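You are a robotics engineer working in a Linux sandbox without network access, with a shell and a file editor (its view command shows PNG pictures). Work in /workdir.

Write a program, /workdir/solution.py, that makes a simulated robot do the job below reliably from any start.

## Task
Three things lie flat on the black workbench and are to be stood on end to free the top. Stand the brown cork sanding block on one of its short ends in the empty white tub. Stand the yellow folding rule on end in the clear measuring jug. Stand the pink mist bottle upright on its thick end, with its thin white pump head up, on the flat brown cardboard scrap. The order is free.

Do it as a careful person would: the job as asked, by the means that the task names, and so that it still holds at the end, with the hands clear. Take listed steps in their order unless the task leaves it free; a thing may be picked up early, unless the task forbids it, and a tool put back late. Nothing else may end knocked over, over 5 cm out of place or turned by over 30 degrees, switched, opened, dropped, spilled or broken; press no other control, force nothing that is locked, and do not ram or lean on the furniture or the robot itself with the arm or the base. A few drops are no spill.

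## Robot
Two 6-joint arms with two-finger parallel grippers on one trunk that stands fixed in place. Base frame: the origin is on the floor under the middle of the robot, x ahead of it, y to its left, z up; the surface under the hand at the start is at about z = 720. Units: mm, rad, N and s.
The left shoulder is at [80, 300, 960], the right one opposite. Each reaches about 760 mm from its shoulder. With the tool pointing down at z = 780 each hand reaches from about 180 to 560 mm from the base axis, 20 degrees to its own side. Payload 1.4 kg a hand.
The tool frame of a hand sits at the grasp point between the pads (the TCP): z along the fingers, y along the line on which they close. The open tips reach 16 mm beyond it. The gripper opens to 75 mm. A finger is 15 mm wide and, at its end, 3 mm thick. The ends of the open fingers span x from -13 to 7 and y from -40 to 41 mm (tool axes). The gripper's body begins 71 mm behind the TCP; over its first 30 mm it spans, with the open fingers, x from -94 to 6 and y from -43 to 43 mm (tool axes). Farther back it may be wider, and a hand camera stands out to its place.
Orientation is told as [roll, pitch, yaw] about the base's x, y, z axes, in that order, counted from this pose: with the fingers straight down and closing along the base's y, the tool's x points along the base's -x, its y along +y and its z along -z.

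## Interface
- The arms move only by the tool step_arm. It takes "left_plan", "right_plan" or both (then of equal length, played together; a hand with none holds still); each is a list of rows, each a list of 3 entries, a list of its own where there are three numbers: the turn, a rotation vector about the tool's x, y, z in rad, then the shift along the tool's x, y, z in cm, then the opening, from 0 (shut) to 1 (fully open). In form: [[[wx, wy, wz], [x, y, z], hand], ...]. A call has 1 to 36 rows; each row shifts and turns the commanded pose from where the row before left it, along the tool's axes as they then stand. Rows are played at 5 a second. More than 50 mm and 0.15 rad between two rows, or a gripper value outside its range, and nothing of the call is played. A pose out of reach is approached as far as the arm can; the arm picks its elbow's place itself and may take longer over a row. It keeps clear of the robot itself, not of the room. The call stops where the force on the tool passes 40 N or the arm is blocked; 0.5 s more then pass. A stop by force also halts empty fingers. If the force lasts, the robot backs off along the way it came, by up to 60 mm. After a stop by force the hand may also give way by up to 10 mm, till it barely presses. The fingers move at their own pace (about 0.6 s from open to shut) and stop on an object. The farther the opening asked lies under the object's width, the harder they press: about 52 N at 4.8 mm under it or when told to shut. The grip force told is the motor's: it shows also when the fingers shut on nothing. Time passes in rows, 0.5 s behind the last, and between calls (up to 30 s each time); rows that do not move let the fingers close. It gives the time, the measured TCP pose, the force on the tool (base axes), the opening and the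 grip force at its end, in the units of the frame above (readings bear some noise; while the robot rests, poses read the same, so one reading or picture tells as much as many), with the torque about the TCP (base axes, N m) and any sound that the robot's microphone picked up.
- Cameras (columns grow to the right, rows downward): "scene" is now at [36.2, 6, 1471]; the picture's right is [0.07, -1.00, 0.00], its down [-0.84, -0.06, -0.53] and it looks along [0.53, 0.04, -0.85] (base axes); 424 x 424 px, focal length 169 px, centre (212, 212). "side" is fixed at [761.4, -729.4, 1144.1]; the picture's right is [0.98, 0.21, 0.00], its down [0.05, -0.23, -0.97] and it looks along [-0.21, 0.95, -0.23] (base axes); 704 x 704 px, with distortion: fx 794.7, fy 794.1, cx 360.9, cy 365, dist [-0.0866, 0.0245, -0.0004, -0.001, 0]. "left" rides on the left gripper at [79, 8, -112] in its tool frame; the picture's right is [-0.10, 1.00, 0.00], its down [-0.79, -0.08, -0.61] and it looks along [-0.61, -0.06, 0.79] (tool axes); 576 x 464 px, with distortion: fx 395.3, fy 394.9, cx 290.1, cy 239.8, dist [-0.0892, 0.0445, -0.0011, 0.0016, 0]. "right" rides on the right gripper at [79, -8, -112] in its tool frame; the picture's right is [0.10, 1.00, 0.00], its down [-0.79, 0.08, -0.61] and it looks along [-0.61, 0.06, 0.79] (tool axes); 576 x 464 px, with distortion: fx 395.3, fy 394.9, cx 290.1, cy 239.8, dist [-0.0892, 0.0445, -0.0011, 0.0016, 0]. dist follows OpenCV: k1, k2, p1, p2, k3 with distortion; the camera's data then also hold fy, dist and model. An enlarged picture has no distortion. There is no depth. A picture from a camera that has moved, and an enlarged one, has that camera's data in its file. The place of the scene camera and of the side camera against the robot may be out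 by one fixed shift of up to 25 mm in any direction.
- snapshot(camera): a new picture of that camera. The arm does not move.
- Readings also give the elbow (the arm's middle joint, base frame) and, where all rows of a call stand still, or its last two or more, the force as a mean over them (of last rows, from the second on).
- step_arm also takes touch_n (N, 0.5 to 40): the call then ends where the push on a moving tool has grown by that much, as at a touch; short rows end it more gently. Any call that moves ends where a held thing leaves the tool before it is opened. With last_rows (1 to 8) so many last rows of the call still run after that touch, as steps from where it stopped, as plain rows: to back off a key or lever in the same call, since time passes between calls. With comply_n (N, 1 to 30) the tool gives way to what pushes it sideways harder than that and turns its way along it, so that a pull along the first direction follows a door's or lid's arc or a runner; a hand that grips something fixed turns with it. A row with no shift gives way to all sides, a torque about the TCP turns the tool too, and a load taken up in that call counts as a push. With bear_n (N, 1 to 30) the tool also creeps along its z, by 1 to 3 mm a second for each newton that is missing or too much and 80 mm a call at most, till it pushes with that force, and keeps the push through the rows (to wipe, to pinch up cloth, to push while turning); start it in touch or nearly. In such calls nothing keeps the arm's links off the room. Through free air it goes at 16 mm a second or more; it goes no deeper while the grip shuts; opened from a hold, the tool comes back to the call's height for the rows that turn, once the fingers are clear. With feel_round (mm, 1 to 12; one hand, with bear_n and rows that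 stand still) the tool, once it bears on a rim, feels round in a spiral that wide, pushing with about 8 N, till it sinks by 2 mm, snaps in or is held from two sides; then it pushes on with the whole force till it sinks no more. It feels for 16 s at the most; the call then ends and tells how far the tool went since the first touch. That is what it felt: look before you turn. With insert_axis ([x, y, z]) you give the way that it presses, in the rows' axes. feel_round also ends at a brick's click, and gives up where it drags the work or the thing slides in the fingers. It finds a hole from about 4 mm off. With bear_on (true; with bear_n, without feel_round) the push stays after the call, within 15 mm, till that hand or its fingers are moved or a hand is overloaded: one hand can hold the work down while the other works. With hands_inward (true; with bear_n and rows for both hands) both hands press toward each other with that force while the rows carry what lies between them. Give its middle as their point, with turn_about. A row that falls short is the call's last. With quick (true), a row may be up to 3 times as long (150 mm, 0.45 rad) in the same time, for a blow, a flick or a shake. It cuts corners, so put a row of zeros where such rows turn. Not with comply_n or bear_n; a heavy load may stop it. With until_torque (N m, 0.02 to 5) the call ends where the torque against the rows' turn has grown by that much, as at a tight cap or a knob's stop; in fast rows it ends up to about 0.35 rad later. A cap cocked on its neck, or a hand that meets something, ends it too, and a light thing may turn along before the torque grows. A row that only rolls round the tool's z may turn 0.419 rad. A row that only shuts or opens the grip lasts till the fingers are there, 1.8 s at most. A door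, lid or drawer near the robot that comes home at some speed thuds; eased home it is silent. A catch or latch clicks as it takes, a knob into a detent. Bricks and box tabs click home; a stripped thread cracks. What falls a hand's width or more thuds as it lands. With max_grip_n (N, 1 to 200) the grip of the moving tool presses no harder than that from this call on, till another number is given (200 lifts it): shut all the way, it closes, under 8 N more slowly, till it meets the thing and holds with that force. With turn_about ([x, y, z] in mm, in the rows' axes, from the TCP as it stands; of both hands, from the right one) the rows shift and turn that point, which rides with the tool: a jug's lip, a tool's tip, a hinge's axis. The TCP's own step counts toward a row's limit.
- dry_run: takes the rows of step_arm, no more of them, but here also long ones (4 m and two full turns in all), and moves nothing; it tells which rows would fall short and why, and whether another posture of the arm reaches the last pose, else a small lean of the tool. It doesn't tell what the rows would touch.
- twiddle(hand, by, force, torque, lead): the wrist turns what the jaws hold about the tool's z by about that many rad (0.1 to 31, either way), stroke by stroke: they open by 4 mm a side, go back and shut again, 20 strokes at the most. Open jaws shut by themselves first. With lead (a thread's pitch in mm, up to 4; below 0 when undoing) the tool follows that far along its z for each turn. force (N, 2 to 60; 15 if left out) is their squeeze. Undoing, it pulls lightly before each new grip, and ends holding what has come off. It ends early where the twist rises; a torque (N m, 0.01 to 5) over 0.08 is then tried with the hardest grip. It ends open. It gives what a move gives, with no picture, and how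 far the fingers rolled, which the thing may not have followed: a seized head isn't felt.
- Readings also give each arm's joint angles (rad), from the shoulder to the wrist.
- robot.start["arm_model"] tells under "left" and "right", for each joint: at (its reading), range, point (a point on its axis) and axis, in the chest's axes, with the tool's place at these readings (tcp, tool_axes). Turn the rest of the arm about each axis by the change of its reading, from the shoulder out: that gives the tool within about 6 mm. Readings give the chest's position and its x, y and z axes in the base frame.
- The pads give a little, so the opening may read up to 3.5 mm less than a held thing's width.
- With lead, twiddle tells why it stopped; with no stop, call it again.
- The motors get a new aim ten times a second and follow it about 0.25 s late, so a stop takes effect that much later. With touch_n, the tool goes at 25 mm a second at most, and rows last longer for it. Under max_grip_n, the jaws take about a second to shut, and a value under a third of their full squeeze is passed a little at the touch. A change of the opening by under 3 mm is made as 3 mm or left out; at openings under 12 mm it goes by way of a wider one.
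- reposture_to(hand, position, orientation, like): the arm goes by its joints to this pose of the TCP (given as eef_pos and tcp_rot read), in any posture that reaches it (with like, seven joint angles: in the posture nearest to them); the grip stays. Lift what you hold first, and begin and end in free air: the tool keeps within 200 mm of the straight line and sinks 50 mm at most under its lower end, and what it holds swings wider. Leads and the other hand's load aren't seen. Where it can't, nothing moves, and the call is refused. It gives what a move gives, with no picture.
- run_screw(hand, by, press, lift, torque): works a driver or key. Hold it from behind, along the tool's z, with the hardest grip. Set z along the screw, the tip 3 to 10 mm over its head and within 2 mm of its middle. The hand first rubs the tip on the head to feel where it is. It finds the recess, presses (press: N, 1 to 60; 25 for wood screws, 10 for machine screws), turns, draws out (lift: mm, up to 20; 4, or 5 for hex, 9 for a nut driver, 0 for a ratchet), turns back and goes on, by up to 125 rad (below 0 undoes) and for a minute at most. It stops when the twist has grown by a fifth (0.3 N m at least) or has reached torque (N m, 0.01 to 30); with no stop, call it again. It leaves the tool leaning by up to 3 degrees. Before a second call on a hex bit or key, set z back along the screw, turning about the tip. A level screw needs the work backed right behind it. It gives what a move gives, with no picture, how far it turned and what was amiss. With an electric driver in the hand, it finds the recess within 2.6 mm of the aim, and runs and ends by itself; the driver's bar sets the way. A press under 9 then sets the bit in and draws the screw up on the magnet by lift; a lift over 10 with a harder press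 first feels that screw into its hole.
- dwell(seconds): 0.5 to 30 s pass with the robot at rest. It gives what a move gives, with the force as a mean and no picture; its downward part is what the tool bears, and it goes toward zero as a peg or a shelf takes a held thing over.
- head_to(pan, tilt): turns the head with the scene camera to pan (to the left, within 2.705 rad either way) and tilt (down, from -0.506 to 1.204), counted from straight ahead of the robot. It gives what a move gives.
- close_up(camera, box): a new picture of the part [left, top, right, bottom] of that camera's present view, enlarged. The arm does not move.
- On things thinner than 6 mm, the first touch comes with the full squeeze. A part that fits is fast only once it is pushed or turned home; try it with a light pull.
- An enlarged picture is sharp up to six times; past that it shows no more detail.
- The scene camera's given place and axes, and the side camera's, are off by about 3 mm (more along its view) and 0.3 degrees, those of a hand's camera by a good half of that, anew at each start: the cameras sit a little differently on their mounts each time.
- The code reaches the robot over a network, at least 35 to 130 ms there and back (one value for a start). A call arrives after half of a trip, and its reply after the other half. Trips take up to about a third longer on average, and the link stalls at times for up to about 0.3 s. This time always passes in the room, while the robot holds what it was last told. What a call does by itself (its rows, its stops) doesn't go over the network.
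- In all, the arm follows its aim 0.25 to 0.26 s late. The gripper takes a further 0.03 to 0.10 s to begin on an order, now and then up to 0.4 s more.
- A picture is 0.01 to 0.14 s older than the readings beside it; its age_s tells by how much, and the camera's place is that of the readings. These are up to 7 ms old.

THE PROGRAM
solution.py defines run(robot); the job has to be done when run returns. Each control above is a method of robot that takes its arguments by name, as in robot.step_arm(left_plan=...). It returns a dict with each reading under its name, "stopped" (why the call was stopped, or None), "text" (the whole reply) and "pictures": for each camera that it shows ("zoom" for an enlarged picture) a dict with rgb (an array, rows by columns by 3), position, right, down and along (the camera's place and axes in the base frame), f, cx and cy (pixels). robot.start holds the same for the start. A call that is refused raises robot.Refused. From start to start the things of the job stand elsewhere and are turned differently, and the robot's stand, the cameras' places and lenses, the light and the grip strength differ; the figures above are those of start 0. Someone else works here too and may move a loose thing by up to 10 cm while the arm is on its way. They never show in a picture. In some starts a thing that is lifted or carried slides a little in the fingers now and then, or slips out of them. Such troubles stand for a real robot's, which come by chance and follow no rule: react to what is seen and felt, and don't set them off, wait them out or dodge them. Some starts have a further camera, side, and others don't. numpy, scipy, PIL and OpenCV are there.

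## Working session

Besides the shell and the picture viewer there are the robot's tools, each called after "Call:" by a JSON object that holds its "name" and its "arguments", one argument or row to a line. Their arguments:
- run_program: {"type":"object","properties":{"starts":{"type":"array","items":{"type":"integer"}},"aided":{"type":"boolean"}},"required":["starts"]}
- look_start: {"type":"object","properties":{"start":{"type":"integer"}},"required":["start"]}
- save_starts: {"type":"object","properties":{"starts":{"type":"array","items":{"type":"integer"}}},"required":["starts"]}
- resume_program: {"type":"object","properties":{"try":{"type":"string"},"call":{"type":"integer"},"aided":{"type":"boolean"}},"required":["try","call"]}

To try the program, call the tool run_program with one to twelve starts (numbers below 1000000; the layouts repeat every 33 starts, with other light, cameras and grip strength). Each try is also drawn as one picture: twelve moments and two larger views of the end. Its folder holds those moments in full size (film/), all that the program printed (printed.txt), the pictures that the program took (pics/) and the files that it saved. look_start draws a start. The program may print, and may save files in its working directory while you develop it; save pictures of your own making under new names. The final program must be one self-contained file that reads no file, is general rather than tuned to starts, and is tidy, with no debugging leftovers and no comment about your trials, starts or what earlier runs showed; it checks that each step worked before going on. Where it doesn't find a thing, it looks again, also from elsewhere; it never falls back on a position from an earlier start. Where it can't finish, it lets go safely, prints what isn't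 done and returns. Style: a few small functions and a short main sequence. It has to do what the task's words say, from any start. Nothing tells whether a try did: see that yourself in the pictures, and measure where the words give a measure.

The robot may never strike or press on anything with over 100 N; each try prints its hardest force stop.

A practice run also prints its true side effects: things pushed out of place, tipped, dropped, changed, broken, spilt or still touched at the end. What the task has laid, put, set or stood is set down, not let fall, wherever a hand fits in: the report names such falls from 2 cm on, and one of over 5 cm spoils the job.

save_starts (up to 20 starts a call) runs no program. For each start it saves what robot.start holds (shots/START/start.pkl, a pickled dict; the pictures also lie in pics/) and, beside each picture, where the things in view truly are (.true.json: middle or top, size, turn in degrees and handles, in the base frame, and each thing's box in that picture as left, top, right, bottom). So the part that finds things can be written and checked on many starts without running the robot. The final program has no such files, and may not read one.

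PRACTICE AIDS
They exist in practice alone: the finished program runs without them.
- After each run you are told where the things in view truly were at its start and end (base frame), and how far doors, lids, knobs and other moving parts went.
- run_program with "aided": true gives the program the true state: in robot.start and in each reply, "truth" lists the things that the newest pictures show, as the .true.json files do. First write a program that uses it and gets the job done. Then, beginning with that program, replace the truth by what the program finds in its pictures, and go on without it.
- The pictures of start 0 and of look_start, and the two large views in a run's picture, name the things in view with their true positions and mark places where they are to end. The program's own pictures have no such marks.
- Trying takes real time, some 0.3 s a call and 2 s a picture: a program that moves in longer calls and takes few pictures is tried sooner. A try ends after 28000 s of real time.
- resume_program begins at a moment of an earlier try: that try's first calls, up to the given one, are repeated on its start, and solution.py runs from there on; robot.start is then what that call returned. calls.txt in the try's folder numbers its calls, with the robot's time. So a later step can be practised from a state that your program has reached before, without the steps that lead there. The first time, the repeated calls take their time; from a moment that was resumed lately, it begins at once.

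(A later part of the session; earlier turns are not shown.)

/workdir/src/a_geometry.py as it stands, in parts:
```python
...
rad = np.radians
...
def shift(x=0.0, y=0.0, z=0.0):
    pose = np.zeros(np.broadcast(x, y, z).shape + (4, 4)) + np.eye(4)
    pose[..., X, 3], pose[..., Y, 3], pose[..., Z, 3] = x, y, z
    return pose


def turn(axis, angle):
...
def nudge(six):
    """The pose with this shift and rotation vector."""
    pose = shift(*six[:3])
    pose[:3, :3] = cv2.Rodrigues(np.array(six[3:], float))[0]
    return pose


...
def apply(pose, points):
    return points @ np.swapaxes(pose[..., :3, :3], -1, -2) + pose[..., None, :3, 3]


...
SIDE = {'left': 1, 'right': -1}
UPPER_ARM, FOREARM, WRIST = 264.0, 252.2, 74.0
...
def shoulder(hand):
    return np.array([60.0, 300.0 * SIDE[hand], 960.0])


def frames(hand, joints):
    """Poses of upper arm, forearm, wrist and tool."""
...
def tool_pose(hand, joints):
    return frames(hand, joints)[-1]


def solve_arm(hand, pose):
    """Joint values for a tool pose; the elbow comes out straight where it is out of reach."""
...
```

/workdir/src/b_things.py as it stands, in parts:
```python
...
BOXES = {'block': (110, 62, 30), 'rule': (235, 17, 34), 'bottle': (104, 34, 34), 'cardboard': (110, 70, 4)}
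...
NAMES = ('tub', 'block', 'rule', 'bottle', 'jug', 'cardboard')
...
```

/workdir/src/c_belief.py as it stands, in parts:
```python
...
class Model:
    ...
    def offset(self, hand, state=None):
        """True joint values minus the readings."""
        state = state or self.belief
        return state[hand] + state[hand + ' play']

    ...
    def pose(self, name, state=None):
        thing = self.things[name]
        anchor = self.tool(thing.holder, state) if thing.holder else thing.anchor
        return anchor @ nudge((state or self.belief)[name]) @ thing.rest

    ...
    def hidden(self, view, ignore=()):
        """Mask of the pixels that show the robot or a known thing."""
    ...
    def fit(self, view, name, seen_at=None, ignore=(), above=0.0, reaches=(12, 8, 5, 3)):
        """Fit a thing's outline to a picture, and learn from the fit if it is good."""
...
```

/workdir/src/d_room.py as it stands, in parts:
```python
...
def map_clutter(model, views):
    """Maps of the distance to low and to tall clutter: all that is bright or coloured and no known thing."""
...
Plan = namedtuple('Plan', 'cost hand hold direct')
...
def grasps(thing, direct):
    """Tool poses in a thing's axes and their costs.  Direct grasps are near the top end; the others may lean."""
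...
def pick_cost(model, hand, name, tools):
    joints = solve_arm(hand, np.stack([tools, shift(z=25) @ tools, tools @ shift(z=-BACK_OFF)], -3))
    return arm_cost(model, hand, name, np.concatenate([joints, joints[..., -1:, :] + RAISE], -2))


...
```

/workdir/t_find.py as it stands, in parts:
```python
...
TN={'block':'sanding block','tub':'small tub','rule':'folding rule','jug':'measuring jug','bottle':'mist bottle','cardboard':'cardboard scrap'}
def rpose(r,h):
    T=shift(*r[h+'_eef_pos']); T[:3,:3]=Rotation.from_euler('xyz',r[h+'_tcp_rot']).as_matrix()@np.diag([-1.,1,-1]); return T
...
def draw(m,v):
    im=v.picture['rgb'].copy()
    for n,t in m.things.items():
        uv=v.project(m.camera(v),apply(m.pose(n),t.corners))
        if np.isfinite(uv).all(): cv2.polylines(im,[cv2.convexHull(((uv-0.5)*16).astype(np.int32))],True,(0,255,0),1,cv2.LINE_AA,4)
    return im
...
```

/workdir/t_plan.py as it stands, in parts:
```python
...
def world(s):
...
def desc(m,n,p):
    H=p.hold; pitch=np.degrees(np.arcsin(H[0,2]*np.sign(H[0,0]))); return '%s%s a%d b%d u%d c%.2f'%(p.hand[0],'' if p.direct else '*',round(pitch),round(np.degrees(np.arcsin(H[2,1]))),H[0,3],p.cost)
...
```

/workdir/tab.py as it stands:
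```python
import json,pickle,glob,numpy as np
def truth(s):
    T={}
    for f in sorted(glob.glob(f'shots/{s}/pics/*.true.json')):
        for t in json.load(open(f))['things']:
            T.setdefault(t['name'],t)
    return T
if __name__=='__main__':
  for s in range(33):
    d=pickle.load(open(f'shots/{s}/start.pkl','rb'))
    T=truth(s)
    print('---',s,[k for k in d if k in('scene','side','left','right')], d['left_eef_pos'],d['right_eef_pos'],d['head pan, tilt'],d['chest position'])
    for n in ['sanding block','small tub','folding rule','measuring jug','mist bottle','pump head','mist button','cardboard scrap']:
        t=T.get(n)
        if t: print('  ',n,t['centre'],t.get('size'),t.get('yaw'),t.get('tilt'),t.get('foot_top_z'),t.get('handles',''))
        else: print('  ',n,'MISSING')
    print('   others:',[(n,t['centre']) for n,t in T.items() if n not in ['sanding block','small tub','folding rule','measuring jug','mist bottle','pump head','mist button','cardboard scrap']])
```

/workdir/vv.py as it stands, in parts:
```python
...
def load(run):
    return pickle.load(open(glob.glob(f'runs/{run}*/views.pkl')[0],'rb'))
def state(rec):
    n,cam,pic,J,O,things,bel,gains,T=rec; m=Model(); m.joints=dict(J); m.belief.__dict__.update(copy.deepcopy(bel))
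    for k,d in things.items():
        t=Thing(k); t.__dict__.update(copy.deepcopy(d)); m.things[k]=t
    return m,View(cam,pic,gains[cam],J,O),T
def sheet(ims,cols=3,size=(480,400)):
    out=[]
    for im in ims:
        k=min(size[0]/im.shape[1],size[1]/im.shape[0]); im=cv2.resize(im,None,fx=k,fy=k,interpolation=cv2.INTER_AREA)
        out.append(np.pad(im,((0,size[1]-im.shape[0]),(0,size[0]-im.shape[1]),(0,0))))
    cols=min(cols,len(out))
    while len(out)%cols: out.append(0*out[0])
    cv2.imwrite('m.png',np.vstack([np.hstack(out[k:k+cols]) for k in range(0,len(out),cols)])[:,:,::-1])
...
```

```bash
cd /workdir && cat t_find.py | head -40; cat t_plan.py; grep -v glide runs/011_start20/log.txt | cut -c1-150 | head -12
```

```text
import sys,time,pickle,glob
exec(''.join(open(f).read() for f in sorted(glob.glob('src/[abcd]_*.py'))))
np.set_printoptions(suppress=True,linewidth=200)
TN={'block':'sanding block','tub':'small tub','rule':'folding rule','jug':'measuring jug','bottle':'mist bottle','cardboard':'cardboard scrap'}
def rpose(r,h):
    T=shift(*r[h+'_eef_pos']); T[:3,:3]=Rotation.from_euler('xyz',r[h+'_tcp_rot']).as_matrix()@np.diag([-1.,1,-1]); return T
def true(T,n):
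    t=T[TN[n]]; yaw=rad(t['yaw']+(90 if n=='bottle' else 0)); c=np.array(t['centre'][:2])+{'jug':-15,'bottle':2}.get(n,0)*np.array([np.cos(yaw),np.sin(yaw)]); return c,yaw
def report(m,T):
    s=''
    for n in NAMES:
        if n in m.things:
            P=m.pose(n); c,yaw=true(T,n); k=360 if n in('jug','bottle') else 180
            s+=' %s %s %s'%(n[:3],(P[:2,3]-c).round(1),'' if n=='tub' else round((np.degrees(np.arctan2(P[1,0],P[0,0])-yaw)+k/2)%k-k/2,1))
    return s
def draw(m,v):
    im=v.picture['rgb'].copy()
    for n,t in m.things.items():
        uv=v.project(m.camera(v),apply(m.pose(n),t.corners))
        if np.isfinite(uv).all(): cv2.polylines(im,[cv2.convexHull(((uv-0.5)*16).astype(np.int32))],True,(0,255,0),1,cv2.LINE_AA,4)
    return im
if __name__=='__main__':
 ims=[]
 for run in sorted(glob.glob('runs/00[56]_start*')):
    o=pickle.load(open(run+'/out.pkl','rb')); T=o['truth']; m=Model(); m.quality=m.surprise=0; t0=time.time()
    J={h:rad([55*SIDE[h],100,115,55,0,0]) for h in SIDE}; O={h:75 for h in SIDE}; m.joints=dict(J)
    g=colour_gains('scene',o['wide'][1]['rgb'])
    W=[View('scene',p,g,J,O) for p in o['wide']]; line=run[-7:]+' %s'%g.round(2)
    for n in NAMES:
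        th=Thing(n); sc,x,y,yaw=max(search(v,m.camera(v),m.hidden(v),th,(230,900,-420,620)) for v in W)
        m.put(th,shift(x,y,BENCH),turn(Z,yaw)@shift(z=th.size[2]/2),LYING)
        v=View('scene',o['near'][TN[n]],g,J,O); ok=m.fit(v,n,ignore=('cardboard','jug'))
        if n in EXTRAS: m.face(v,n)
        alt=max(search(v,m.camera(v),m.hidden(v),th,(230,900,-420,620)) for v in W)[0] if len(sys.argv)>1 else 0
        line+=' | %s %.2f/%.2f q%.2f%s'%(n[:3],sc,alt,m.quality,'' if ok else ' FAIL')
    print(line); print('    scene',report(m,T))
    line='    '
    for h in SIDE:
      for hh,name,r,pic in [w for w in o['views'] if w[0]==h][:3]:
        J=dict(J); J[h]=solve_arm(h,rpose(r,h)); m.joints=dict(J); m.belief.forget(h+' play',JOINT_PLAY)
from t_find import *
from tab import truth
READY=rad([0,95,95,70,0,0]); PARK=lambda h:rad([50*SIDE[h],102,103,70,0,0])
def world(s):
    T=truth(s); m=Model(); m.joints={h:PARK(h) for h in SIDE}
    for n in NAMES:
        th=Thing(n); c,yaw=true(T,n); m.put(th,shift(*c,BENCH),turn(Z,yaw)@shift(z=th.size[2]/2),LYING)
    bx,by=T['mist bottle']['centre'][:2]
    x,y=np.meshgrid(np.arange(*MAP_X,MAP_STEP),np.arange(*MAP_Y,MAP_STEP),indexing='ij'); x=x-bx; y=y-by
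    tall=((x>335)&(y>275)&(y<700))
    d=np.array([bx+280-36,by-226-6.]); d/=np.linalg.norm(d); u=(x-280)*d[0]+(y+226)*d[1]; w=-(x-280)*d[1]+(y+226)*d[0]
    tall|=np.hypot(np.minimum(u,0),w)<40
    low=tall|(np.hypot(x-105,y+176)<48)|((y<-215)&(x>50)&(x<210))
    m.clutter=[distance_transform_edt(~c)*MAP_STEP for c in(low,tall)]
    return m
def desc(m,n,p):
    H=p.hold; pitch=np.degrees(np.arcsin(H[0,2]*np.sign(H[0,0]))); return '%s%s a%d b%d u%d c%.2f'%(p.hand[0],'' if p.direct else '*',round(pitch),round(np.degrees(np.arcsin(H[2,1]))),H[0,3],p.cost)
if __name__=='__main__':
 for s in ([int(a) for a in sys.argv[1:]] or range(33)):
    m=world(s); line='%2d'%s; t0=time.time()
    for n in JOBS:
        line+=' | '
        try:
          for k in range(3):
            p=plan_pick(m,n); h=p.hand; line+=desc(m,n,p); th=m.things[n]
            q=solve_arm(h,m.pose(n)@p.hold@shift(z=-BACK_OFF))+RAISE
            line+='v'*(len(route(m,h,q,75))-1)
            tool=shift(z=25)@m.pose(n)@p.hold; m.joints[h]=solve_arm(h,tool)+RAISE
            m.put(th,None,np.linalg.inv(p.hold),IN_HAND,h)
            tools,c=ways_to_stand(m,h,n,p.hold[None]) if p.direct else ways_to_lay(m,h,n,p.hold[None],handy_spots(m,n,direct_grasps(m,n)))
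            way=tools[0,c[0].argmin()]; line+='(%.2f)'%c.min()
            line+='v'*(len(route(m,h,solve_arm(h,way[0]),40))-1)
            m.put(th,way[-1]@np.linalg.inv(p.hold),np.eye(4),LYING)
            m.joints[h]=solve_arm(h,withdrawn(way[-1]) if p.direct else way[-1]@shift(z=-BACK_OFF))
            line+='v'*(len(route(m,h,PARK(h),60))-1); m.joints[h]=PARK(h)
            if p.direct: break
            line+=' > '
        except Setback as e: line+=' !! %s'%e; m.joints={h:PARK(h) for h in SIDE}; m.things[n].holder and m.things.pop(n)
    print(line,'%.0fs'%(time.time()-t0),flush=True)
[13 p8] calib left [-0.2  0.3  0.6  0.9  0.5  4.5] [0.4 0.8 1.1 1.  0.7 0.8] err [-8.2  5.6 -0. ] tilt 0/0
[22 p14] calib right [ 0.7  1.5  1.8 -2.5 -1.1  0.3] [0.4 0.7 1.  1.  0.6 0.7] err [ 1.5 -0.8 -0.2] tilt 0/0
[24 p16] PLAN block right fetch a-15 b0 u-36 c1.81 [542.5 -49.7]
[29 p19] track right block seen q0.98 s0 err [ 1.7 -0.6 -0.2] tilt 0/0
[31 p20] track right block seen q0.91 s4 err [ 3.5 -0.3 -0.2] tilt 0/0
[33 p21] track right block seen q0.90 s7 err [ 5.8  0.8 -0.2] tilt 0/0
[35 p21] grip block width 61.0
[37 p22] fit right block True q0.98 s3 err [ 5.1 -2.5  3. ] tilt 3/0 [ 0.3 -1.9 -5.5 -0.5  2.5  0.3]
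[42 p25] fit right block True q0.86 s1 err [ 0.2 -4.7 -0.5] tilt 2/0 [ 0.4 -2.  -3.8 -0.   2.4  0.3]
[43 p26] fit scene block False q0.00 s0 err [ 0.2 -4.7 -0.5] tilt 2/0 [ 0.4 -2.  -3.8 -0.   2.4  0.3]
[43 p26] carry end [ 325.1 -170.2  737.3] q [ 27.  61. 116.  34. -17.  87.] fix [1.8 0.7 3.7]
[51 p28] PLAN block right direct a20 b0 u-47 c0.56 [ 345.1 -198.2]
```

View /workdir/runs/011_start20/film.png

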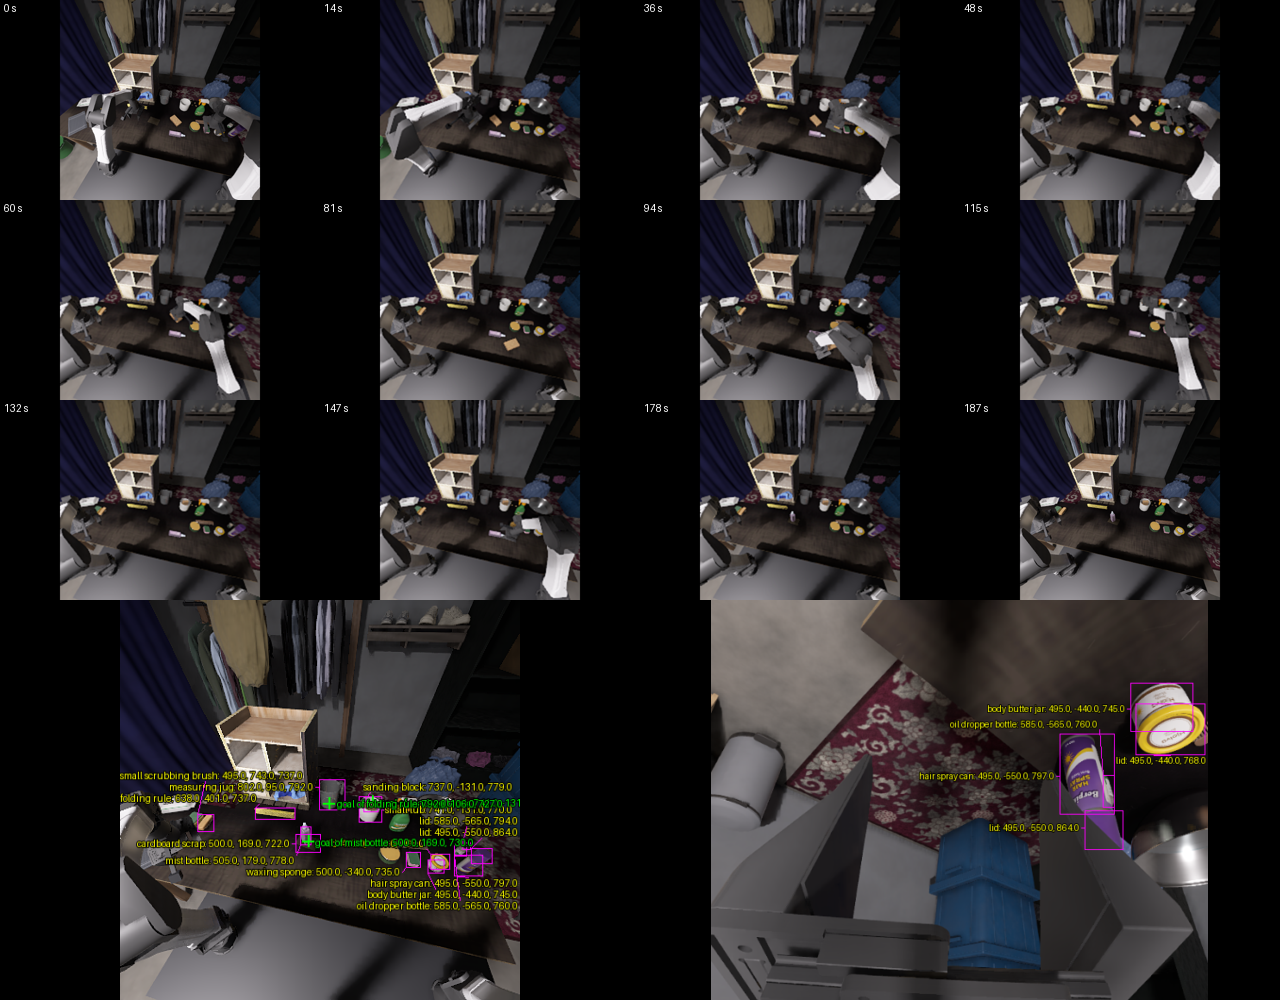

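```bash
cd /workdir && cat > t_20.py <<'E'
from vv import *
from t_plan import desc, world
V=load('011_start20')
ks=[i for i,v in enumerate(V) if v[1]=='scene' and v[2]['f']<1200]
print(len(V),[(i+1,round(v[2]['f'])) for i,v in enumerate(V) if v[1]=='scene'][-12:])
m,v1,T=state(V[-3]); _,v0,_=state(V[-4])
m.clutter=map_clutter(m,[v0,v1])
w=world(20)
im=np.hstack([np.dstack([(c.clutter[0]==0)*120,(c.clutter[1]==0)*255,0*c.clutter[0]])[::-1,::-1] for c in (m,w)]).astype(np.uint8)
cv2.imwrite('m.png',cv2.resize(im,None,fx=2,fy=2,interpolation=0))
print({h:np.degrees(m.offset(h)).round(1) for h in SIDE})
for mm in (m,w):
    holds,awk=grasps(mm.things['rule'],False)
    cost=awk+pick_cost(mm,'left','rule',mm.pose('rule')@holds)
    print(np.isfinite(cost).sum(),mm.pose('rule')[:3,3])
    for b in np.argsort(cost)[:5]:
        print(desc(mm,'rule',Plan(cost[b],'left',holds[b],False)),np.degrees(solve_arm('left',mm.pose('rule')@holds[b])).round())
E
python t_20.py
```

```text
76 [(65, 494), (66, 565), (67, 1083), (68, 1083), (69, 494), (70, 565), (71, 1083), (72, 1083), (73, 494), (74, 565), (75, 1083), (76, 1083)]
{'left': array([-0.1, -1.6, -1.8,  1.2,  0.5,  4.4]), 'right': array([ 0.5,  1. ,  1.6, -3.2, -1.2, -0.3])}
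0 [648.64723101 405.77553769 728.48980504]
l* a-50 b25 u-86 cinf [ 13.  12.  26.  64. -53. 107.]
l* a-50 b20 u-86 cinf [ 12.  -1.   0.  82. -52. 106.]
l* a-50 b15 u-86 cinf [ 12.  -0.   0.  87. -52. 106.]
l* a-50 b10 u-86 cinf [ 12.  -0.   0.  92. -51. 106.]
l* a-50 b5 u-86 cinf [ 12.  -0.   0.  96. -50. 105.]
373 [638. 401. 737.]
l* a5 b15 u1 c0.56 [ 4. 17. 31. 61.  4. 92.]
l* a0 b15 u0 c0.56 [ 6. 17. 31. 61. -1. 94.]
l* a10 b15 u2 c0.59 [ 3. 16. 30. 61. 10. 91.]
l* a-5 b15 u-1 c0.60 [ 8. 17. 30. 63. -6. 95.]
l* a-20 b-15 u4 c0.60 [  9.  18.  32.  59.  18. -83.]
```

View /workdir/m.png

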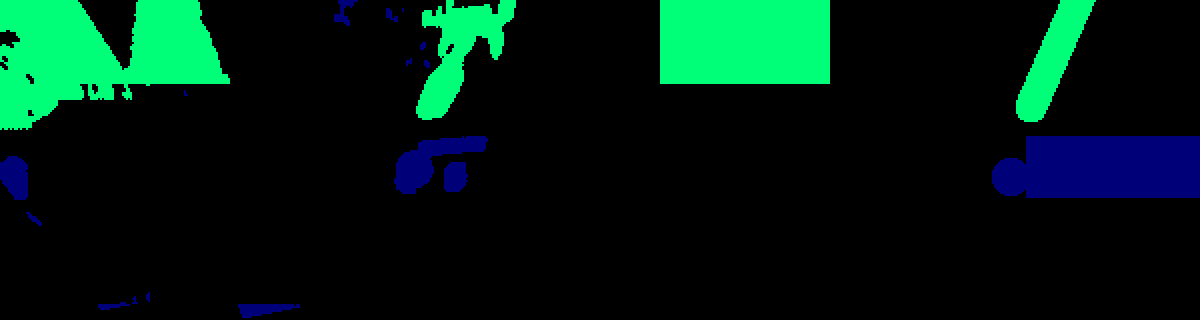

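```bash
cd /workdir && sed -n 1,14p runs/011_start13/log.txt | cut -c1-150; python vv.py 011_start13 19 20 21 26 27 28
```

```text
[13 p8] calib left [-0.3  1.5  1.7 -1.6 -0.5 -0.6] [0.4 0.8 1.2 1.1 0.7 0.8] err [-4.7  2.3 -0. ] tilt 0/0
[22 p14] calib right [ 0.  -0.1  0.6  0.1  0.5  2.2] [0.4 0.7 1.1 1.1 0.6 0.8] err [-3.   1.6 -0.3] tilt 0/0
[24 p16] PLAN block left fetch a-25 b-10 u-38 c2.76 [604.1  36.6]
[27 p18] fit scene rule False q0.29 s0 err [-2.9  1.9  0. ] tilt 0/0 
[28 p19] track left block seen q0.97 s2 err [-2.6  1.3 -0.3] tilt 0/0
[29 p19] glide left miss [ 1.5 -2.3  4.7] F [-1.4, 1.9, 2.0] w 75.0
[30 p20] track left block seen q0.92 s2 err [-1.1  1.4 -0.3] tilt 0/0
[31 p20] TRUTH sanding block [607.0, 35.0, 735.0] -> [616.0, 31.0, 735.0] 31.0 0
[31 p20] glide left miss [ 3.9 -4.7  9.5] F [-11.8, 6.6, 3.2] w 75.0
[32 p21] fit left block False q0.37 s7 err [-10.1   5.4  -0.3] tilt 0/0 
[32 p21] fit left block False q0.39 s7 err [-10.1   5.4  -0.3] tilt 0/0 
[32 p21] track left block None q0.39 s7 err [-10.1   5.4  -0.3] tilt 0/0
[32 p21] SETBACK the block is not under the hand
[36 p23] PLAN block left fetch a-25 b-10 u-38 c2.82 [606.   36.4]
```

View /workdir/m.png

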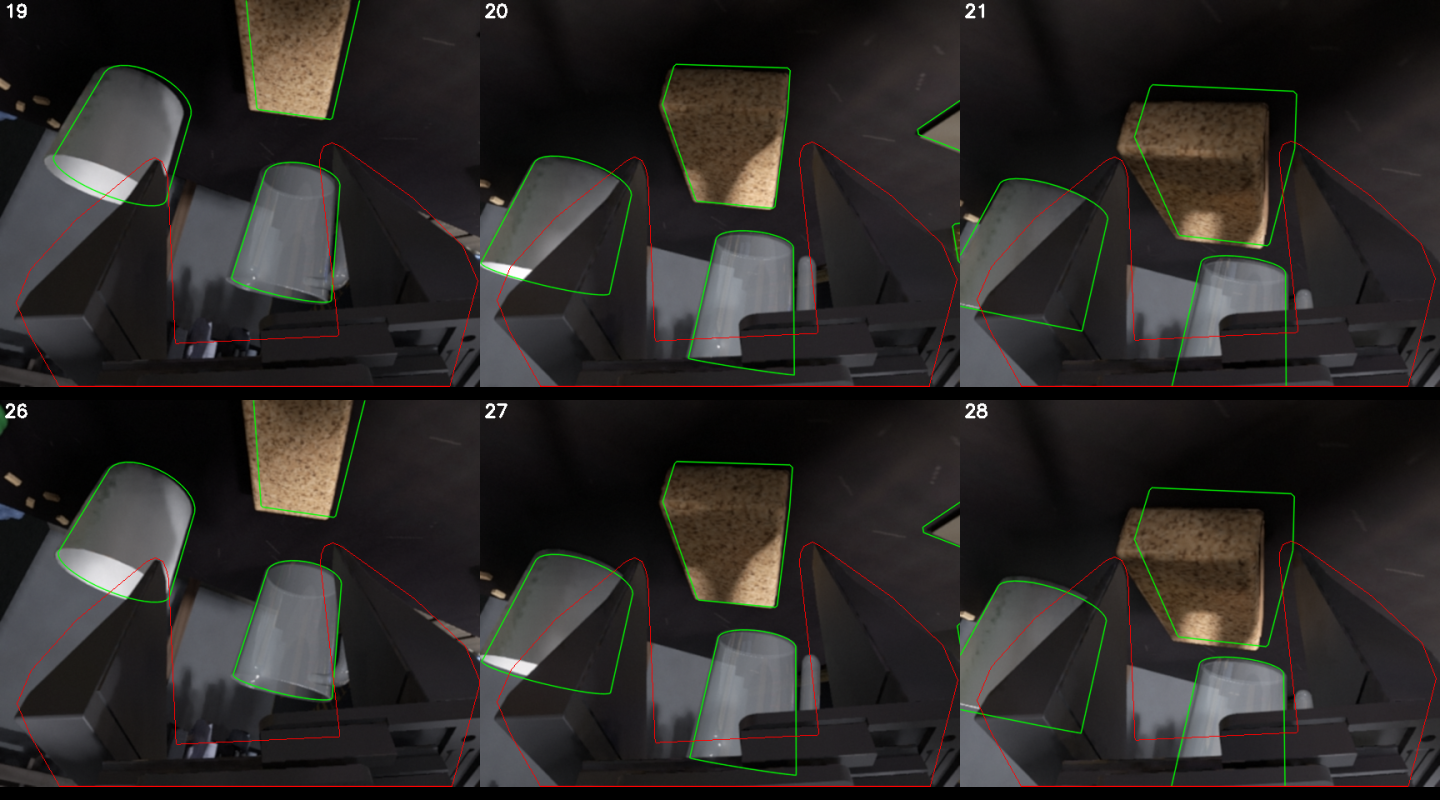

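```bash
cd /workdir && cat > t_hand.py <<'E'
from vv import *
rows=[]
for run in sorted(glob.glob('runs/01[01]_start*')):
    V=pickle.load(open(run+'/views.pkl','rb'))
    for i,rec in enumerate(V):
        held=[n for n,t in rec[5].items() if t['holder']==rec[1]]
        if not held: continue
        m,v,T=state(rec); n=held[0]
        ok=m.fit(v,n,reaches=(24,14,8,5,3))
        im=draw(m,v); cv2.putText(im,'%s p%d q%.2f %s'%(run[9:],i+1,m.quality,ok),(5,20),0,0.7,(255,255,255),2)
        rows.append((m.quality,n,ok,im))
rows.sort(key=lambda r:r[0])
print(len(rows),[(round(r[0],2),r[1][:2]) for r in rows if r[0]<0.8])
sheet([r[3] for r in rows[:16]],4,(384,310))
E
python t_hand.py
```

```text
106 [(0, 'ru'), (0, 'ru'), (0, 'ru'), (0, 'ru'), (np.float64(0.28), 'bo'), (np.float64(0.34), 'bo'), (np.float64(0.35), 'bo'), (np.float64(0.4), 'bo'), (np.float64(0.46), 'ru'), (np.float64(0.48), 'ru'), (np.float64(0.5), 'bl'), (np.float64(0.53), 'bo'), (np.float64(0.6), 'bl'), (np.float64(0.61), 'bo'), (np.float64(0.62), 'bl'), (np.float64(0.62), 'bl'), (np.float64(0.63), 'bo'), (np.float64(0.63), 'bo'), (np.float64(0.63), 'bo'), (np.float64(0.64), 'bl'), (np.float64(0.64), 'bl'), (np.float64(0.64), 'bl'), (np.float64(0.65), 'bl'), (np.float64(0.65), 'bl'), (np.float64(0.65), 'bl'), (np.float64(0.65), 'ru'), (np.float64(0.66), 'ru'), (np.float64(0.68), 'bo'), (np.float64(0.74), 'ru'), (np.float64(0.76), 'bl'), (np.float64(0.77), 'bl'), (np.float64(0.77), 'bl'), (np.float64(0.8), 'bl')]
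```

View /workdir/m.png

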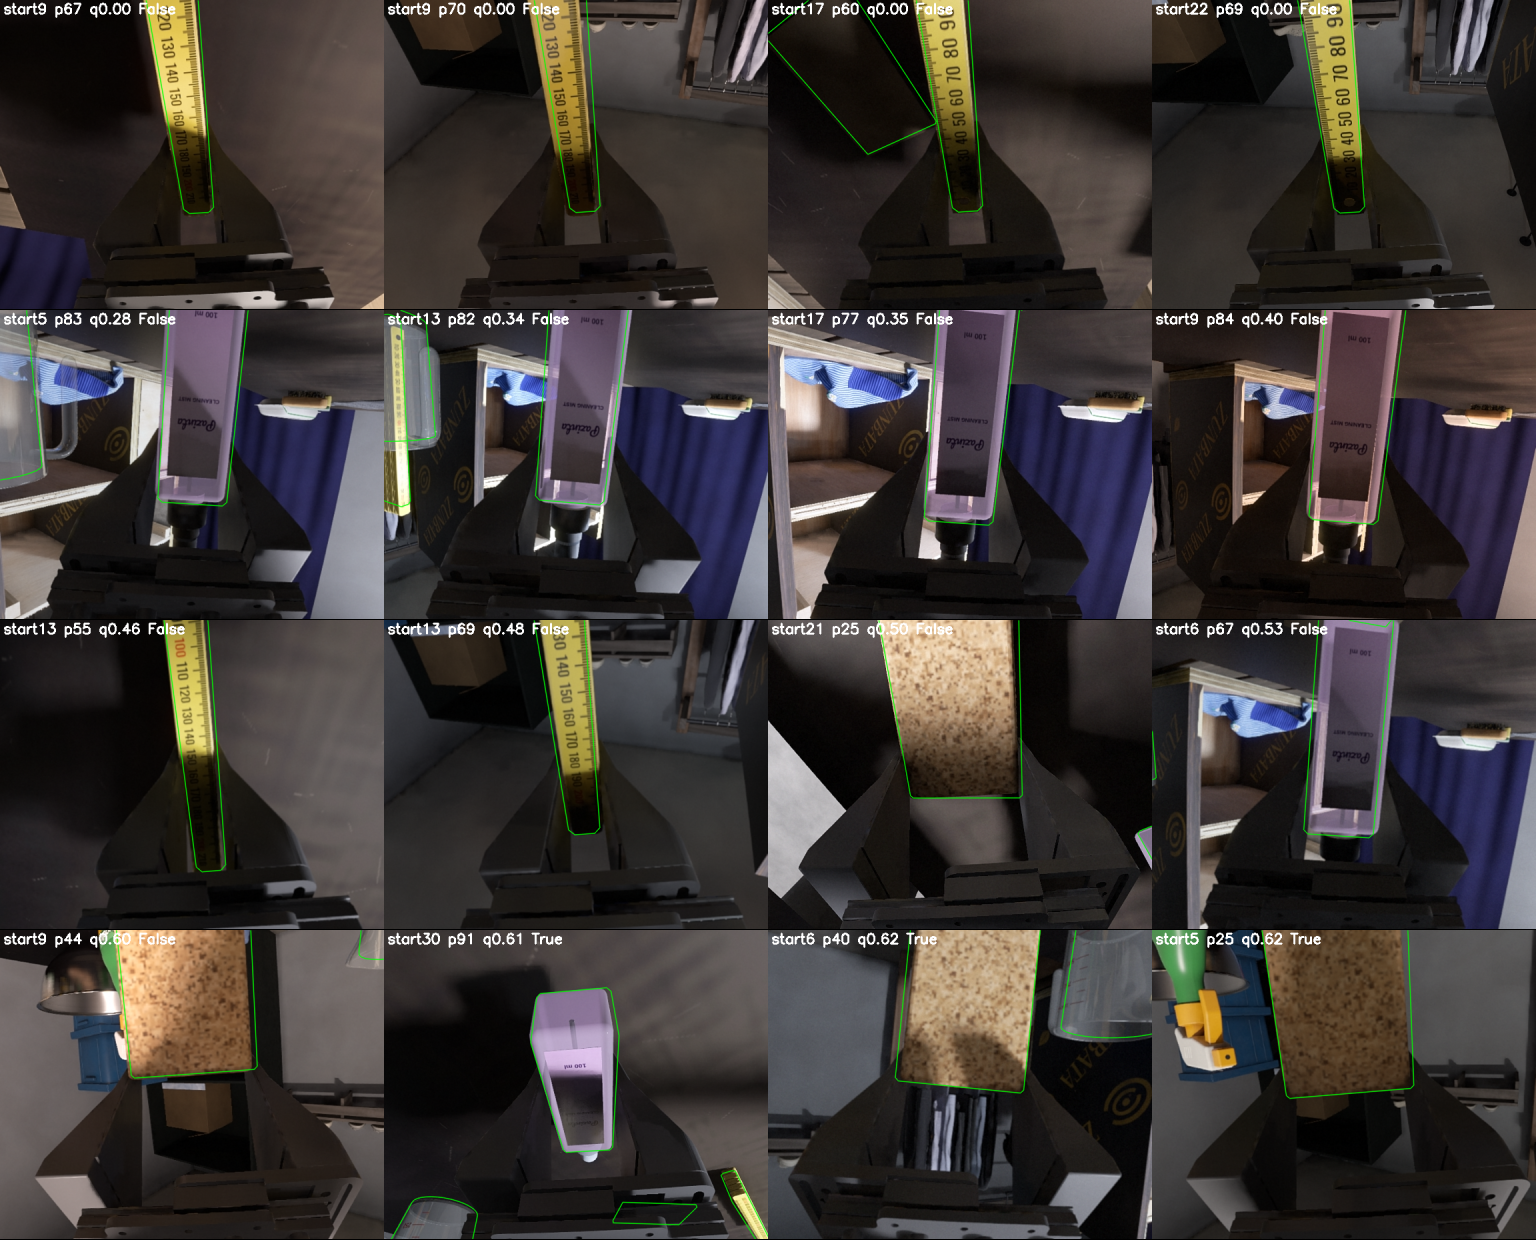

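```bash
cd /workdir && cat > t_hov.py <<'E'
from vv import *
rows=[]
for run in sorted(glob.glob('runs/01[01]_start*')):
    V=pickle.load(open(run+'/views.pkl','rb'))
    for i,rec in enumerate(V):
        held=[n for n,t in rec[5].items() if t['holder']]
        if not held or rec[1]!='scene' or V[i-1][1]=='scene': continue
        m,v,T=state(rec); n=held[0]
        if abs(m.pose(n)[2,0])<0.7 or n=='rule': continue
        im=draw(m,v); h=m.hidden(v,NAMES)
        cv2.drawContours(im,cv2.findContours(h.astype(np.uint8),cv2.RETR_LIST,cv2.CHAIN_APPROX_SIMPLE)[0],-1,(255,0,0),1)
        ok=m.fit(v,n)
        cv2.putText(im,'%s p%d q%.2f %s'%(run[9:],i+1,m.quality,ok),(5,20),0,0.7,(255,255,255),2)
        rows.append((n,im))
rows.sort(key=lambda r:r[0])
print([r[0][:2] for r in rows])
sheet([r[1] for r in rows[:10]+rows[-5:]],5,(300,300))
E
python t_hov.py
```

```text
['bl', 'bl', 'bl', 'bl', 'bl', 'bl', 'bl', 'bl', 'bl', 'bl', 'bl', 'bl', 'bl', 'bl', 'bl', 'bl', 'bl', 'bl', 'bl', 'bl', 'bo', 'bo', 'bo', 'bo', 'bo', 'bo', 'bo', 'bo', 'bo', 'bo', 'bo', 'bo', 'bo', 'bo', 'bo', 'bo', 'bo', 'bo', 'bo', 'bo']
```

View /workdir/m.png

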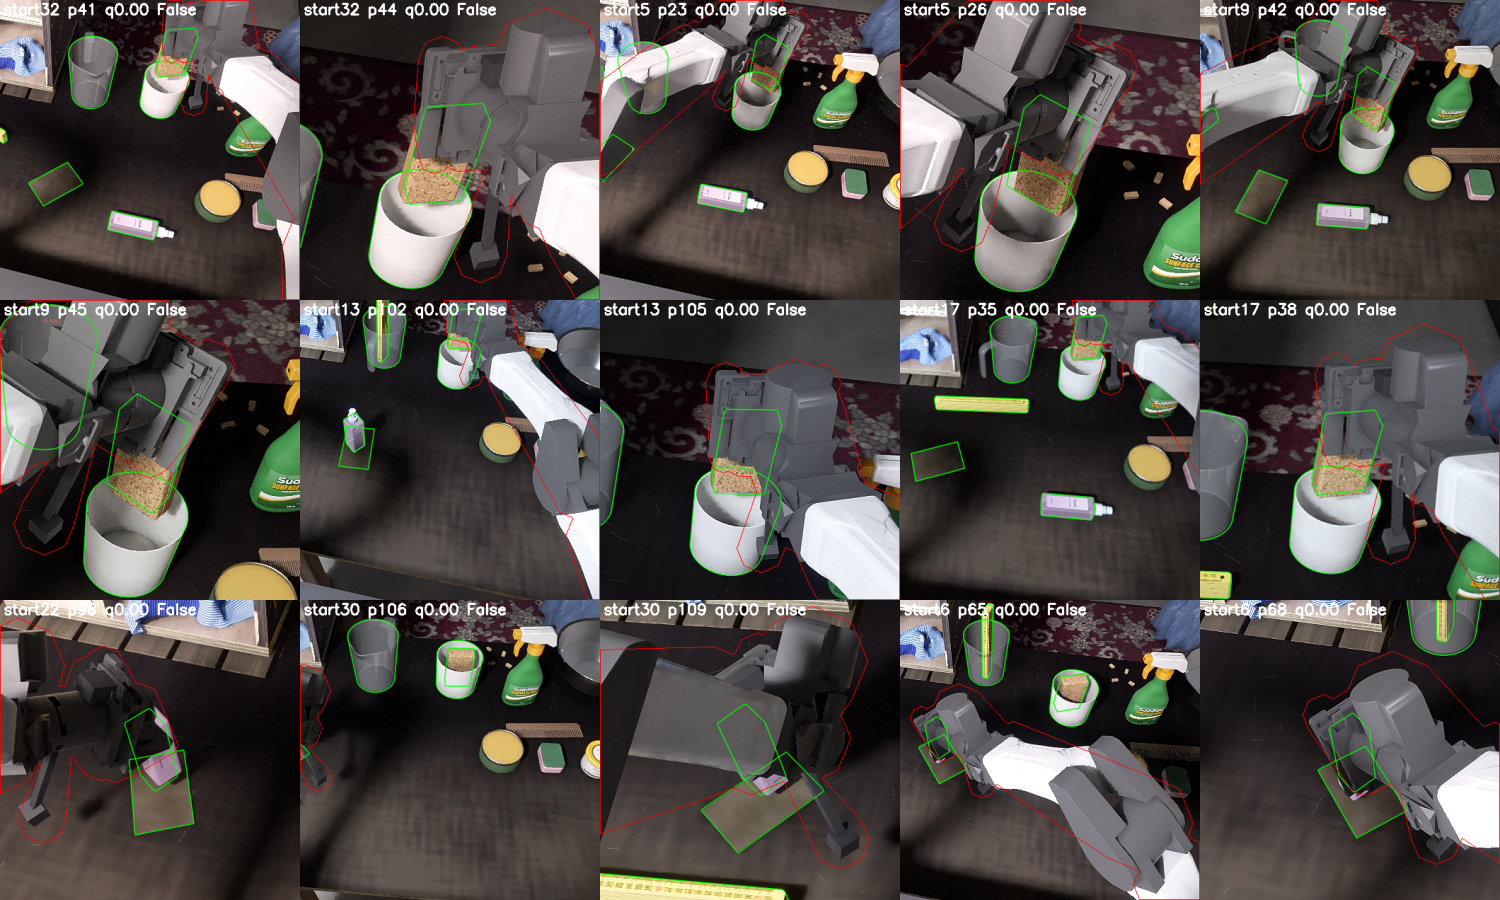

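```bash
cd /workdir && cat > t_sag.py <<'E'
from t_find import *
from scipy.optimize import least_squares
from scipy.sparse import lil_matrix
def torques(h,q):
    up,fo,wr,to=frames(h,q); sw=wr@shift(WRIST)@turn(Z,q[4])
    coms=[(1.0,apply(up,np.array([[130,0,0.]]))[0]),(0.8,apply(fo,np.array([[130,0,20.]]))[0]),(0.4,apply(wr,np.array([[60,0,30.]]))[0]),(0.7,apply(to,np.array([[-30,0,-100.]]))[0])]
    ax=[(np.array([0,0,1.]),shoulder(h),0),(-up[:3,1],up[:3,3],0),(fo[:3,1],fo[:3,3],1),(wr[:3,1],wr[:3,3],2),(sw[:3,2],sw[:3,3],3),(to[:3,2],sw[:3,3],3)]
    return np.array([sum(m*np.cross(c-p,[0,0,-9.81e-3])@a for m,c in coms[k:]) for a,p,k in ax])
obs=[];arms={};picks=[]
for run in sorted(glob.glob(sys.argv[1] if len(sys.argv)>1 else 'runs/01[01]_start*')):
    if run[-2:] in('21','30'): continue
    st,M=pickle.load(open(run+'/moves.pkl','rb')); prev={h:solve_arm(h,rpose(st,h)) for h in SIDE}; bl={h:np.zeros(6) for h in SIDE}; cur=None
    for k,r,off,held,T in M:
        h='left' if 'left_plan' in k else 'right'; q=solve_arm(h,rpose(r,h))
        bl[h]=np.clip(bl[h]+(q-prev[h])/rad(0.7),-1,1); prev[h]=q
        if not held or k[h+'_plan'][-1][2]>0 or r['stopped']: cur=None; continue
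        n=list(held)[0]; rest,b=held[n]
        if TN[n] not in T: continue
        t=T[TN[n]]; P=tool_pose(h,q+off[h])@nudge(b)@rest
        low=t['centre'][2]-abs(P[2,0])*BOXES[n][0]/2-(1-abs(P[2,0]))*17
        if cur is None: cur=len(picks); picks.append(None)
        if low<728: continue
        picks[cur]=nudge(b)@rest
        arms.setdefault((run,h),len(arms))
        obs.append((arms[run,h],cur,h,n,q,torques(h,q),bl[h].copy(),np.array(t['centre']),off[h]))
print(len(obs),len(arms),len(picks))
pickle.dump((obs,arms,picks),open('sag.pkl','wb'))
tau=np.array([o[5] for o in obs]); print('tau mean',tau.mean(0).round(2),'sd',tau.std(0).round(2))
def fit(use):
    A,K=len(arms),len(picks)
    def res(x):
        c,hb,o,ih=x[:6]*use[0],x[6:12]*use[1],x[12:12+6*A].reshape(A,6),x[12+6*A:].reshape(K,3)
        out=[]
        for a,k,h,n,q,t,b,cen,_ in obs:
            P=tool_pose(h,q+rad(o[a]+c*t+hb*b))@shift(*ih[k])@picks[k]
            out.append(P[:3,3]+(-2 if n=='bottle' else 0)*P[:3,0]-cen)
        return np.r_[np.ravel(out),x[:6]/2,x[6:12]/1,(o/[0.6,1.5,1.5,1.5,1.5,2]).ravel(),ih.ravel()/2]
    S=lil_matrix((3*len(obs)+12+6*A+3*K,12+6*A+3*K))
    for i,(a,k,*_) in enumerate(obs):
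        S[3*i:3*i+3,:12]=1;S[3*i:3*i+3,12+6*a:18+6*a]=1;S[3*i:3*i+3,12+6*A+3*k:15+6*A+3*k]=1
    for j in range(S.shape[1]): S[3*len(obs)+j,j]=1
    s=least_squares(res,np.zeros(S.shape[1]),jac_sparsity=S,loss='soft_l1',max_nfev=30)
    e=s.fun[:3*len(obs)].reshape(-1,3); o=s.x[12:12+6*A].reshape(A,6)
    print(use,'cost %.0f'%s.cost,'rms',np.sqrt((e**2).mean(0)).round(2),'c',s.x[:6].round(2),'backlash',s.x[6:12].round(2),'\n   offs mean',o.mean(0).round(2),'sd',o.std(0).round(2))
for use in((0,0),(1,0),(0,1),(1,1)): fit(use)
E
python t_sag.py
```

```text
167 17 44
tau mean [ 0.   -8.23  3.98  0.64  0.   -0.  ] sd [0.   1.73 0.71 0.47 0.13 0.02]
(0, 0) cost 373 rms [1.28 1.32 1.81] c [0. 0. 0. 0. 0. 0.] backlash [0. 0. 0. 0. 0. 0.] 
   offs mean [-0.04 -0.06  0.22  0.19 -0.39  0.98] sd [0.87 0.84 0.92 0.7  1.84 1.8 ]
(1, 0) cost 362 rms [1.18 1.34 1.75] c [ 0.    0.04 -0.    0.5   0.87  0.29] backlash [0. 0. 0. 0. 0. 0.] 
   offs mean [-0.01  0.48  0.37 -0.1  -0.41  0.78] sd [0.84 0.87 0.96 0.78 1.84 1.59]
(0, 1) cost 360 rms [1.26 1.24 1.79] c [-0.  0.  0.  0.  0.  0.] backlash [-0.09 -0.02 -0.02 -0.05  0.03 -0.33] 
   offs mean [-0.02 -0.06  0.2   0.2  -0.35  0.89] sd [0.85 0.84 0.94 0.71 1.84 1.78]
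(1, 1) cost 346 rms [1.1  1.31 1.68] c [-0.    0.05 -0.05  0.68  0.47  0.81] backlash [-0.1  -0.04 -0.01 -0.01  0.01 -0.35] 
   offs mean [-0.01  0.51  0.46 -0.09 -0.34  0.73] sd [0.82 0.9  1.01 0.82 1.84 1.6 ]
```

```bash
cd /workdir && cat > t_sag2.py <<'E'
from t_find import *
obs,arms,picks=pickle.load(open('sag.pkl','rb'))
last=None
for a,k,h,n,q,t,b,cen,off in obs:
    if a>5: break
    def c(qq):
        P=tool_pose(h,qq)@picks[k]; return P[:3,3]+(-2 if n=='bottle' else 0)*P[:3,0]
    if last is not None and last[0]==k and np.abs(last[1]-q).max()<0.15: continue
    last=(k,q)
    print(a,k,h[0],n[:2],np.degrees(q).round().astype(int),'true-read',(cen-c(q)).round().astype(int),'true-belief',(cen-c(q+off)).round().astype(int),np.degrees(off).round(1))
E
python t_sag2.py
```

```text
0 0 r bl [ 25  40  64  61   7 105] true-read [ 0 -1  1] true-belief [0 3 1] [ 0.2  0.5  0.3  0.4 -1.9 -0.5]
0 0 r bl [ 31  43  37  70  -2 -37] true-read [-2 -3  3] true-belief [-2  2 -1] [ 0.2  0.5  0.3  0.4 -1.9 -0.5]
0 0 r bl [ 37  26  44  72  -3 -97] true-read [ 1 -2  5] true-belief [-1  1  1] [ 0.3  0.5  0.3  0.3 -1.9 -0.5]
0 1 r bl [ 47  27  43  70 -17 -88] true-read [-2  1  2] true-belief [-1  1 -4] [ 0.7  0.4  0.5  0.3 -2.  -0.3]
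0 1 r bl [ 29  48  43  26  -7 -16] true-read [-3  5 -2] true-belief [ 0  6 -2] [ 0.6  0.4  0.5  0.3 -2.  -0.3]
0 1 r bl [19 34 44  9  2  0] true-read [-2  5 -1] true-belief [ 0  6 -2] [ 0.5  0.4  0.4  0.2 -2.  -0.4]
0 1 r bl [19 24 47 -6  2  0] true-read [-1  2 -1] true-belief [ 0  3 -2] [ 0.5  0.4  0.4  0.2 -2.  -0.4]
1 2 l ru [-10  43  80  45  22 106] true-read [-2 -1  2] true-belief [ 0 -1 -5] [-0.2  1.   0.7 -0.2  0.5 -0.6]
1 2 l ru [-29  85  53  32  25  14] true-read [-4 -2  1] true-belief [ 0 -3 -1] [-0.2  1.   0.7 -0.2  0.6 -0.6]
1 2 l ru [-15  50  41  27   0   0] true-read [-3 -1  0] true-belief [-2 -1 -5] [-0.1  0.8  0.6 -0.3  0.6 -0.6]
1 2 l ru [-15  37  47  14  -1   1] true-read [-2  0  0] true-belief [-1  2 -4] [-0.3  0.7  0.6 -0.3  0.6 -0.5]
0 3 r bo [ 20  61 116  24  25 113] true-read [ 1 -4 -5] true-belief [0 0 0] [ 0.2  0.2  0.2  0.  -2.4 -0.5]
0 3 r bo [29 73 93  6 17 70] true-read [ 3 -1 -5] true-belief [-1  2 -3] [ 0.2  0.2  0.2  0.  -2.4 -0.5]
0 3 r bo [ 51  48  95 -23   2  -1] true-read [ 2 -2 -1] true-belief [-1  1 -2] [ 0.3  0.3  0.2  0.1 -2.2 -0.4]
2 4 l bl [ -11   43   79   47  -24 -108] true-read [-3  0  1] true-belief [-5  1 -6] [ 0.1  1.   0.8 -2.3 -0.2  2.7]
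2 4 l bl [-36  71  58  35  -9 -36] true-read [-5 -5  9] true-belief [-8 -7  0] [ 0.1  1.   0.8 -2.3 -0.3  2.7]
2 4 l bl [-30  31  33  25   1  -3] true-read [-3 -5 10] true-belief [-10  -4  -3] [-0.   0.9  0.7 -2.3 -0.4  2.6]
2 4 l bl [-30  24  47   3   1  -2] true-read [-2 -4 10] true-belief [-9 -2 -4] [-0.1  0.9  0.7 -2.3 -0.4  2.6]
2 5 l ru [ 17  30  43  61 -12  36] true-read [-5  3 11] true-belief [-15   1   4] [ 0.1  0.7  0.8 -2.7 -0.6  2.9]
2 5 l ru [ -4  65  57  50 -12  10] true-read [-11   1  15] true-belief [-16   3   4] [ 0.1  0.7  0.7 -2.7 -0.6  2.9]
2 5 l ru [  6  66 112  37  18 -70] true-read [ 3 -4  9] true-belief [-7 -3  6] [ 0.   0.8  0.7 -2.6 -0.6  2.9]
2 6 l ru [ 36  36  60  76  -9 -41] true-read [-2 19 -5] true-belief [-9 10 -1] [ 0.1  0.5  0.1 -3.2 -0.6  2.7]
2 6 l ru [ -1  82  53  41  -9 -13] true-read [-7  7 25] true-belief [-15   2  10] [ 0.1  0.5  0.2 -3.2 -0.6  2.7]
2 6 l ru [-6 65 66 16  1 -3] true-read [-5  4 25] true-belief [-15   1   9] [ 0.   0.6  0.2 -3.  -0.6  2.7]
2 6 l ru [ -6  54  87 -16   0  -2] true-read [-4  3 25] true-belief [-16   1   6] [-0.   0.7  0.1 -3.1 -0.8  2.5]
2 7 l bo [-45  30  43  77   1  43] true-read [-2 -7 -4] true-belief [-8  3  0] [-0.2  0.2  0.9 -3.4 -0.8  2.7]
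2 7 l bo [-44  33  47  74   1  30] true-read [-4 -9 -3] true-belief [-10   1   0] [-0.2  0.3  0.9 -3.4 -0.8  2.7]
2 7 l bo [-38  32  52  72   1  19] true-read [-1 -7 -3] true-belief [-9  2  0] [-0.2  0.3  0.9 -3.4 -0.8  2.7]
3 8 r bo [27 29 51 69 24 88] true-read [-1  0  2] true-belief [-9  2 -1] [-0.6  0.2 -0.2 -1.2  0.1 -1. ]
3 8 r bo [44 38 39 31  9 32] true-read [-3 -2  1] true-belief [-12   0  -7] [-0.6  0.2 -0.2 -1.1  0.2 -1. ]
3 8 r bo [55 19 37 10  0  1] true-read [-2 -3  1] true-belief [-9 -4 -8] [-0.4  0.3 -0.2 -1.   0.3 -1. ]
4 9 l bl [-24  28  39  59 -12  51] true-read [ 2  4 -1] true-belief [ 4 -4 -2] [ 0.5  1.5  2.3 -0.4  0.2  2. ]
4 9 l bl [ -1  67  88  67   9 -86] true-read [-3 -5  1] true-belief [ 7 -9  2] [ 0.5  1.5  2.3 -0.4  0.2  2. ]
4 9 l bl [ -6  56  97  57  20 -99] true-read [-1 -3  1] true-belief [ 6 -7 -1] [ 0.4  1.5  1.9 -0.4  0.3  2. ]
4 10 l bl [-25  46  89  59  26  60] true-read [ 5 -2  5] true-belief [ 3 -6  1] [ 0.3  1.4  1.6 -1.1  0.6  1.7]
4 10 l bl [-29  66  63  30  20  31] true-read [-5  5  1] true-belief [-4 -4 -5] [ 0.3  1.4  1.6 -1.1  0.6  1.7]
4 10 l bl [-38  47  57  20  -1  -2] true-read [-2  6 -3] true-belief [-5 -2 -8] [ 0.3  1.4  1.7 -0.9  0.5  1.7]
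4 11 l ru [ 2 32 46 64 -7 37] true-read [ 4  0 11] true-belief [ 8 -5  9] [ 0.3  1.3  2.  -0.5  0.6  1.8]
4 11 l ru [ -2  37  42  74   7 -73] true-read [-5  6 10] true-belief [1 1 9] [ 0.3  1.3  2.  -0.5  0.6  1.8]
4 11 l ru [   7   32   50   73   13 -100] true-read [-4 -1 12] true-belief [ 1 -4  9] [ 0.3  1.4  1.9 -0.6  0.5  1.8]
4 12 l ru [ 22  34  51  70   0 -85] true-read [-4 -2  1] true-belief [ 3 -3  1] [ 0.1  1.3  2.  -0.9  0.6  1.8]
4 12 l ru [-12  74  25  46  -2 -35] true-read [-5  4  0] true-belief [-4 -2  2] [ 0.1  1.3  2.  -0.9  0.6  1.8]
4 12 l ru [-21  32  34  -8   0  -2] true-read [-3  4 -1] true-belief [-3 -5 -4] [ 0.2  1.4  2.  -0.8  0.5  1.8]
4 12 l ru [-21  12  22 -10  -1  -1] true-read [-4  1 -1] true-belief [-5 -4 -6] [-0.   1.4  1.9 -0.8  0.4  1.7]
5 13 r bo [ 21  56 103  30  21 107] true-read [ 7 -8 -2] true-belief [ 3 -3 -2] [-1.2 -0.4 -0.1  1.   1.4  3.9]
5 13 r bo [ 45  79 101   9  11  62] true-read [ 6 -8 -9] true-belief [ 3 -4 -8] [-1.2 -0.4 -0.1  1.   1.4  3.9]
5 13 r bo [ 50  47  95 -24  -1  -4] true-read [  6 -10 -15] true-belief [ 7 -6 -8] [-1.1 -0.3  0.1  1.   1.4  3.9]
```

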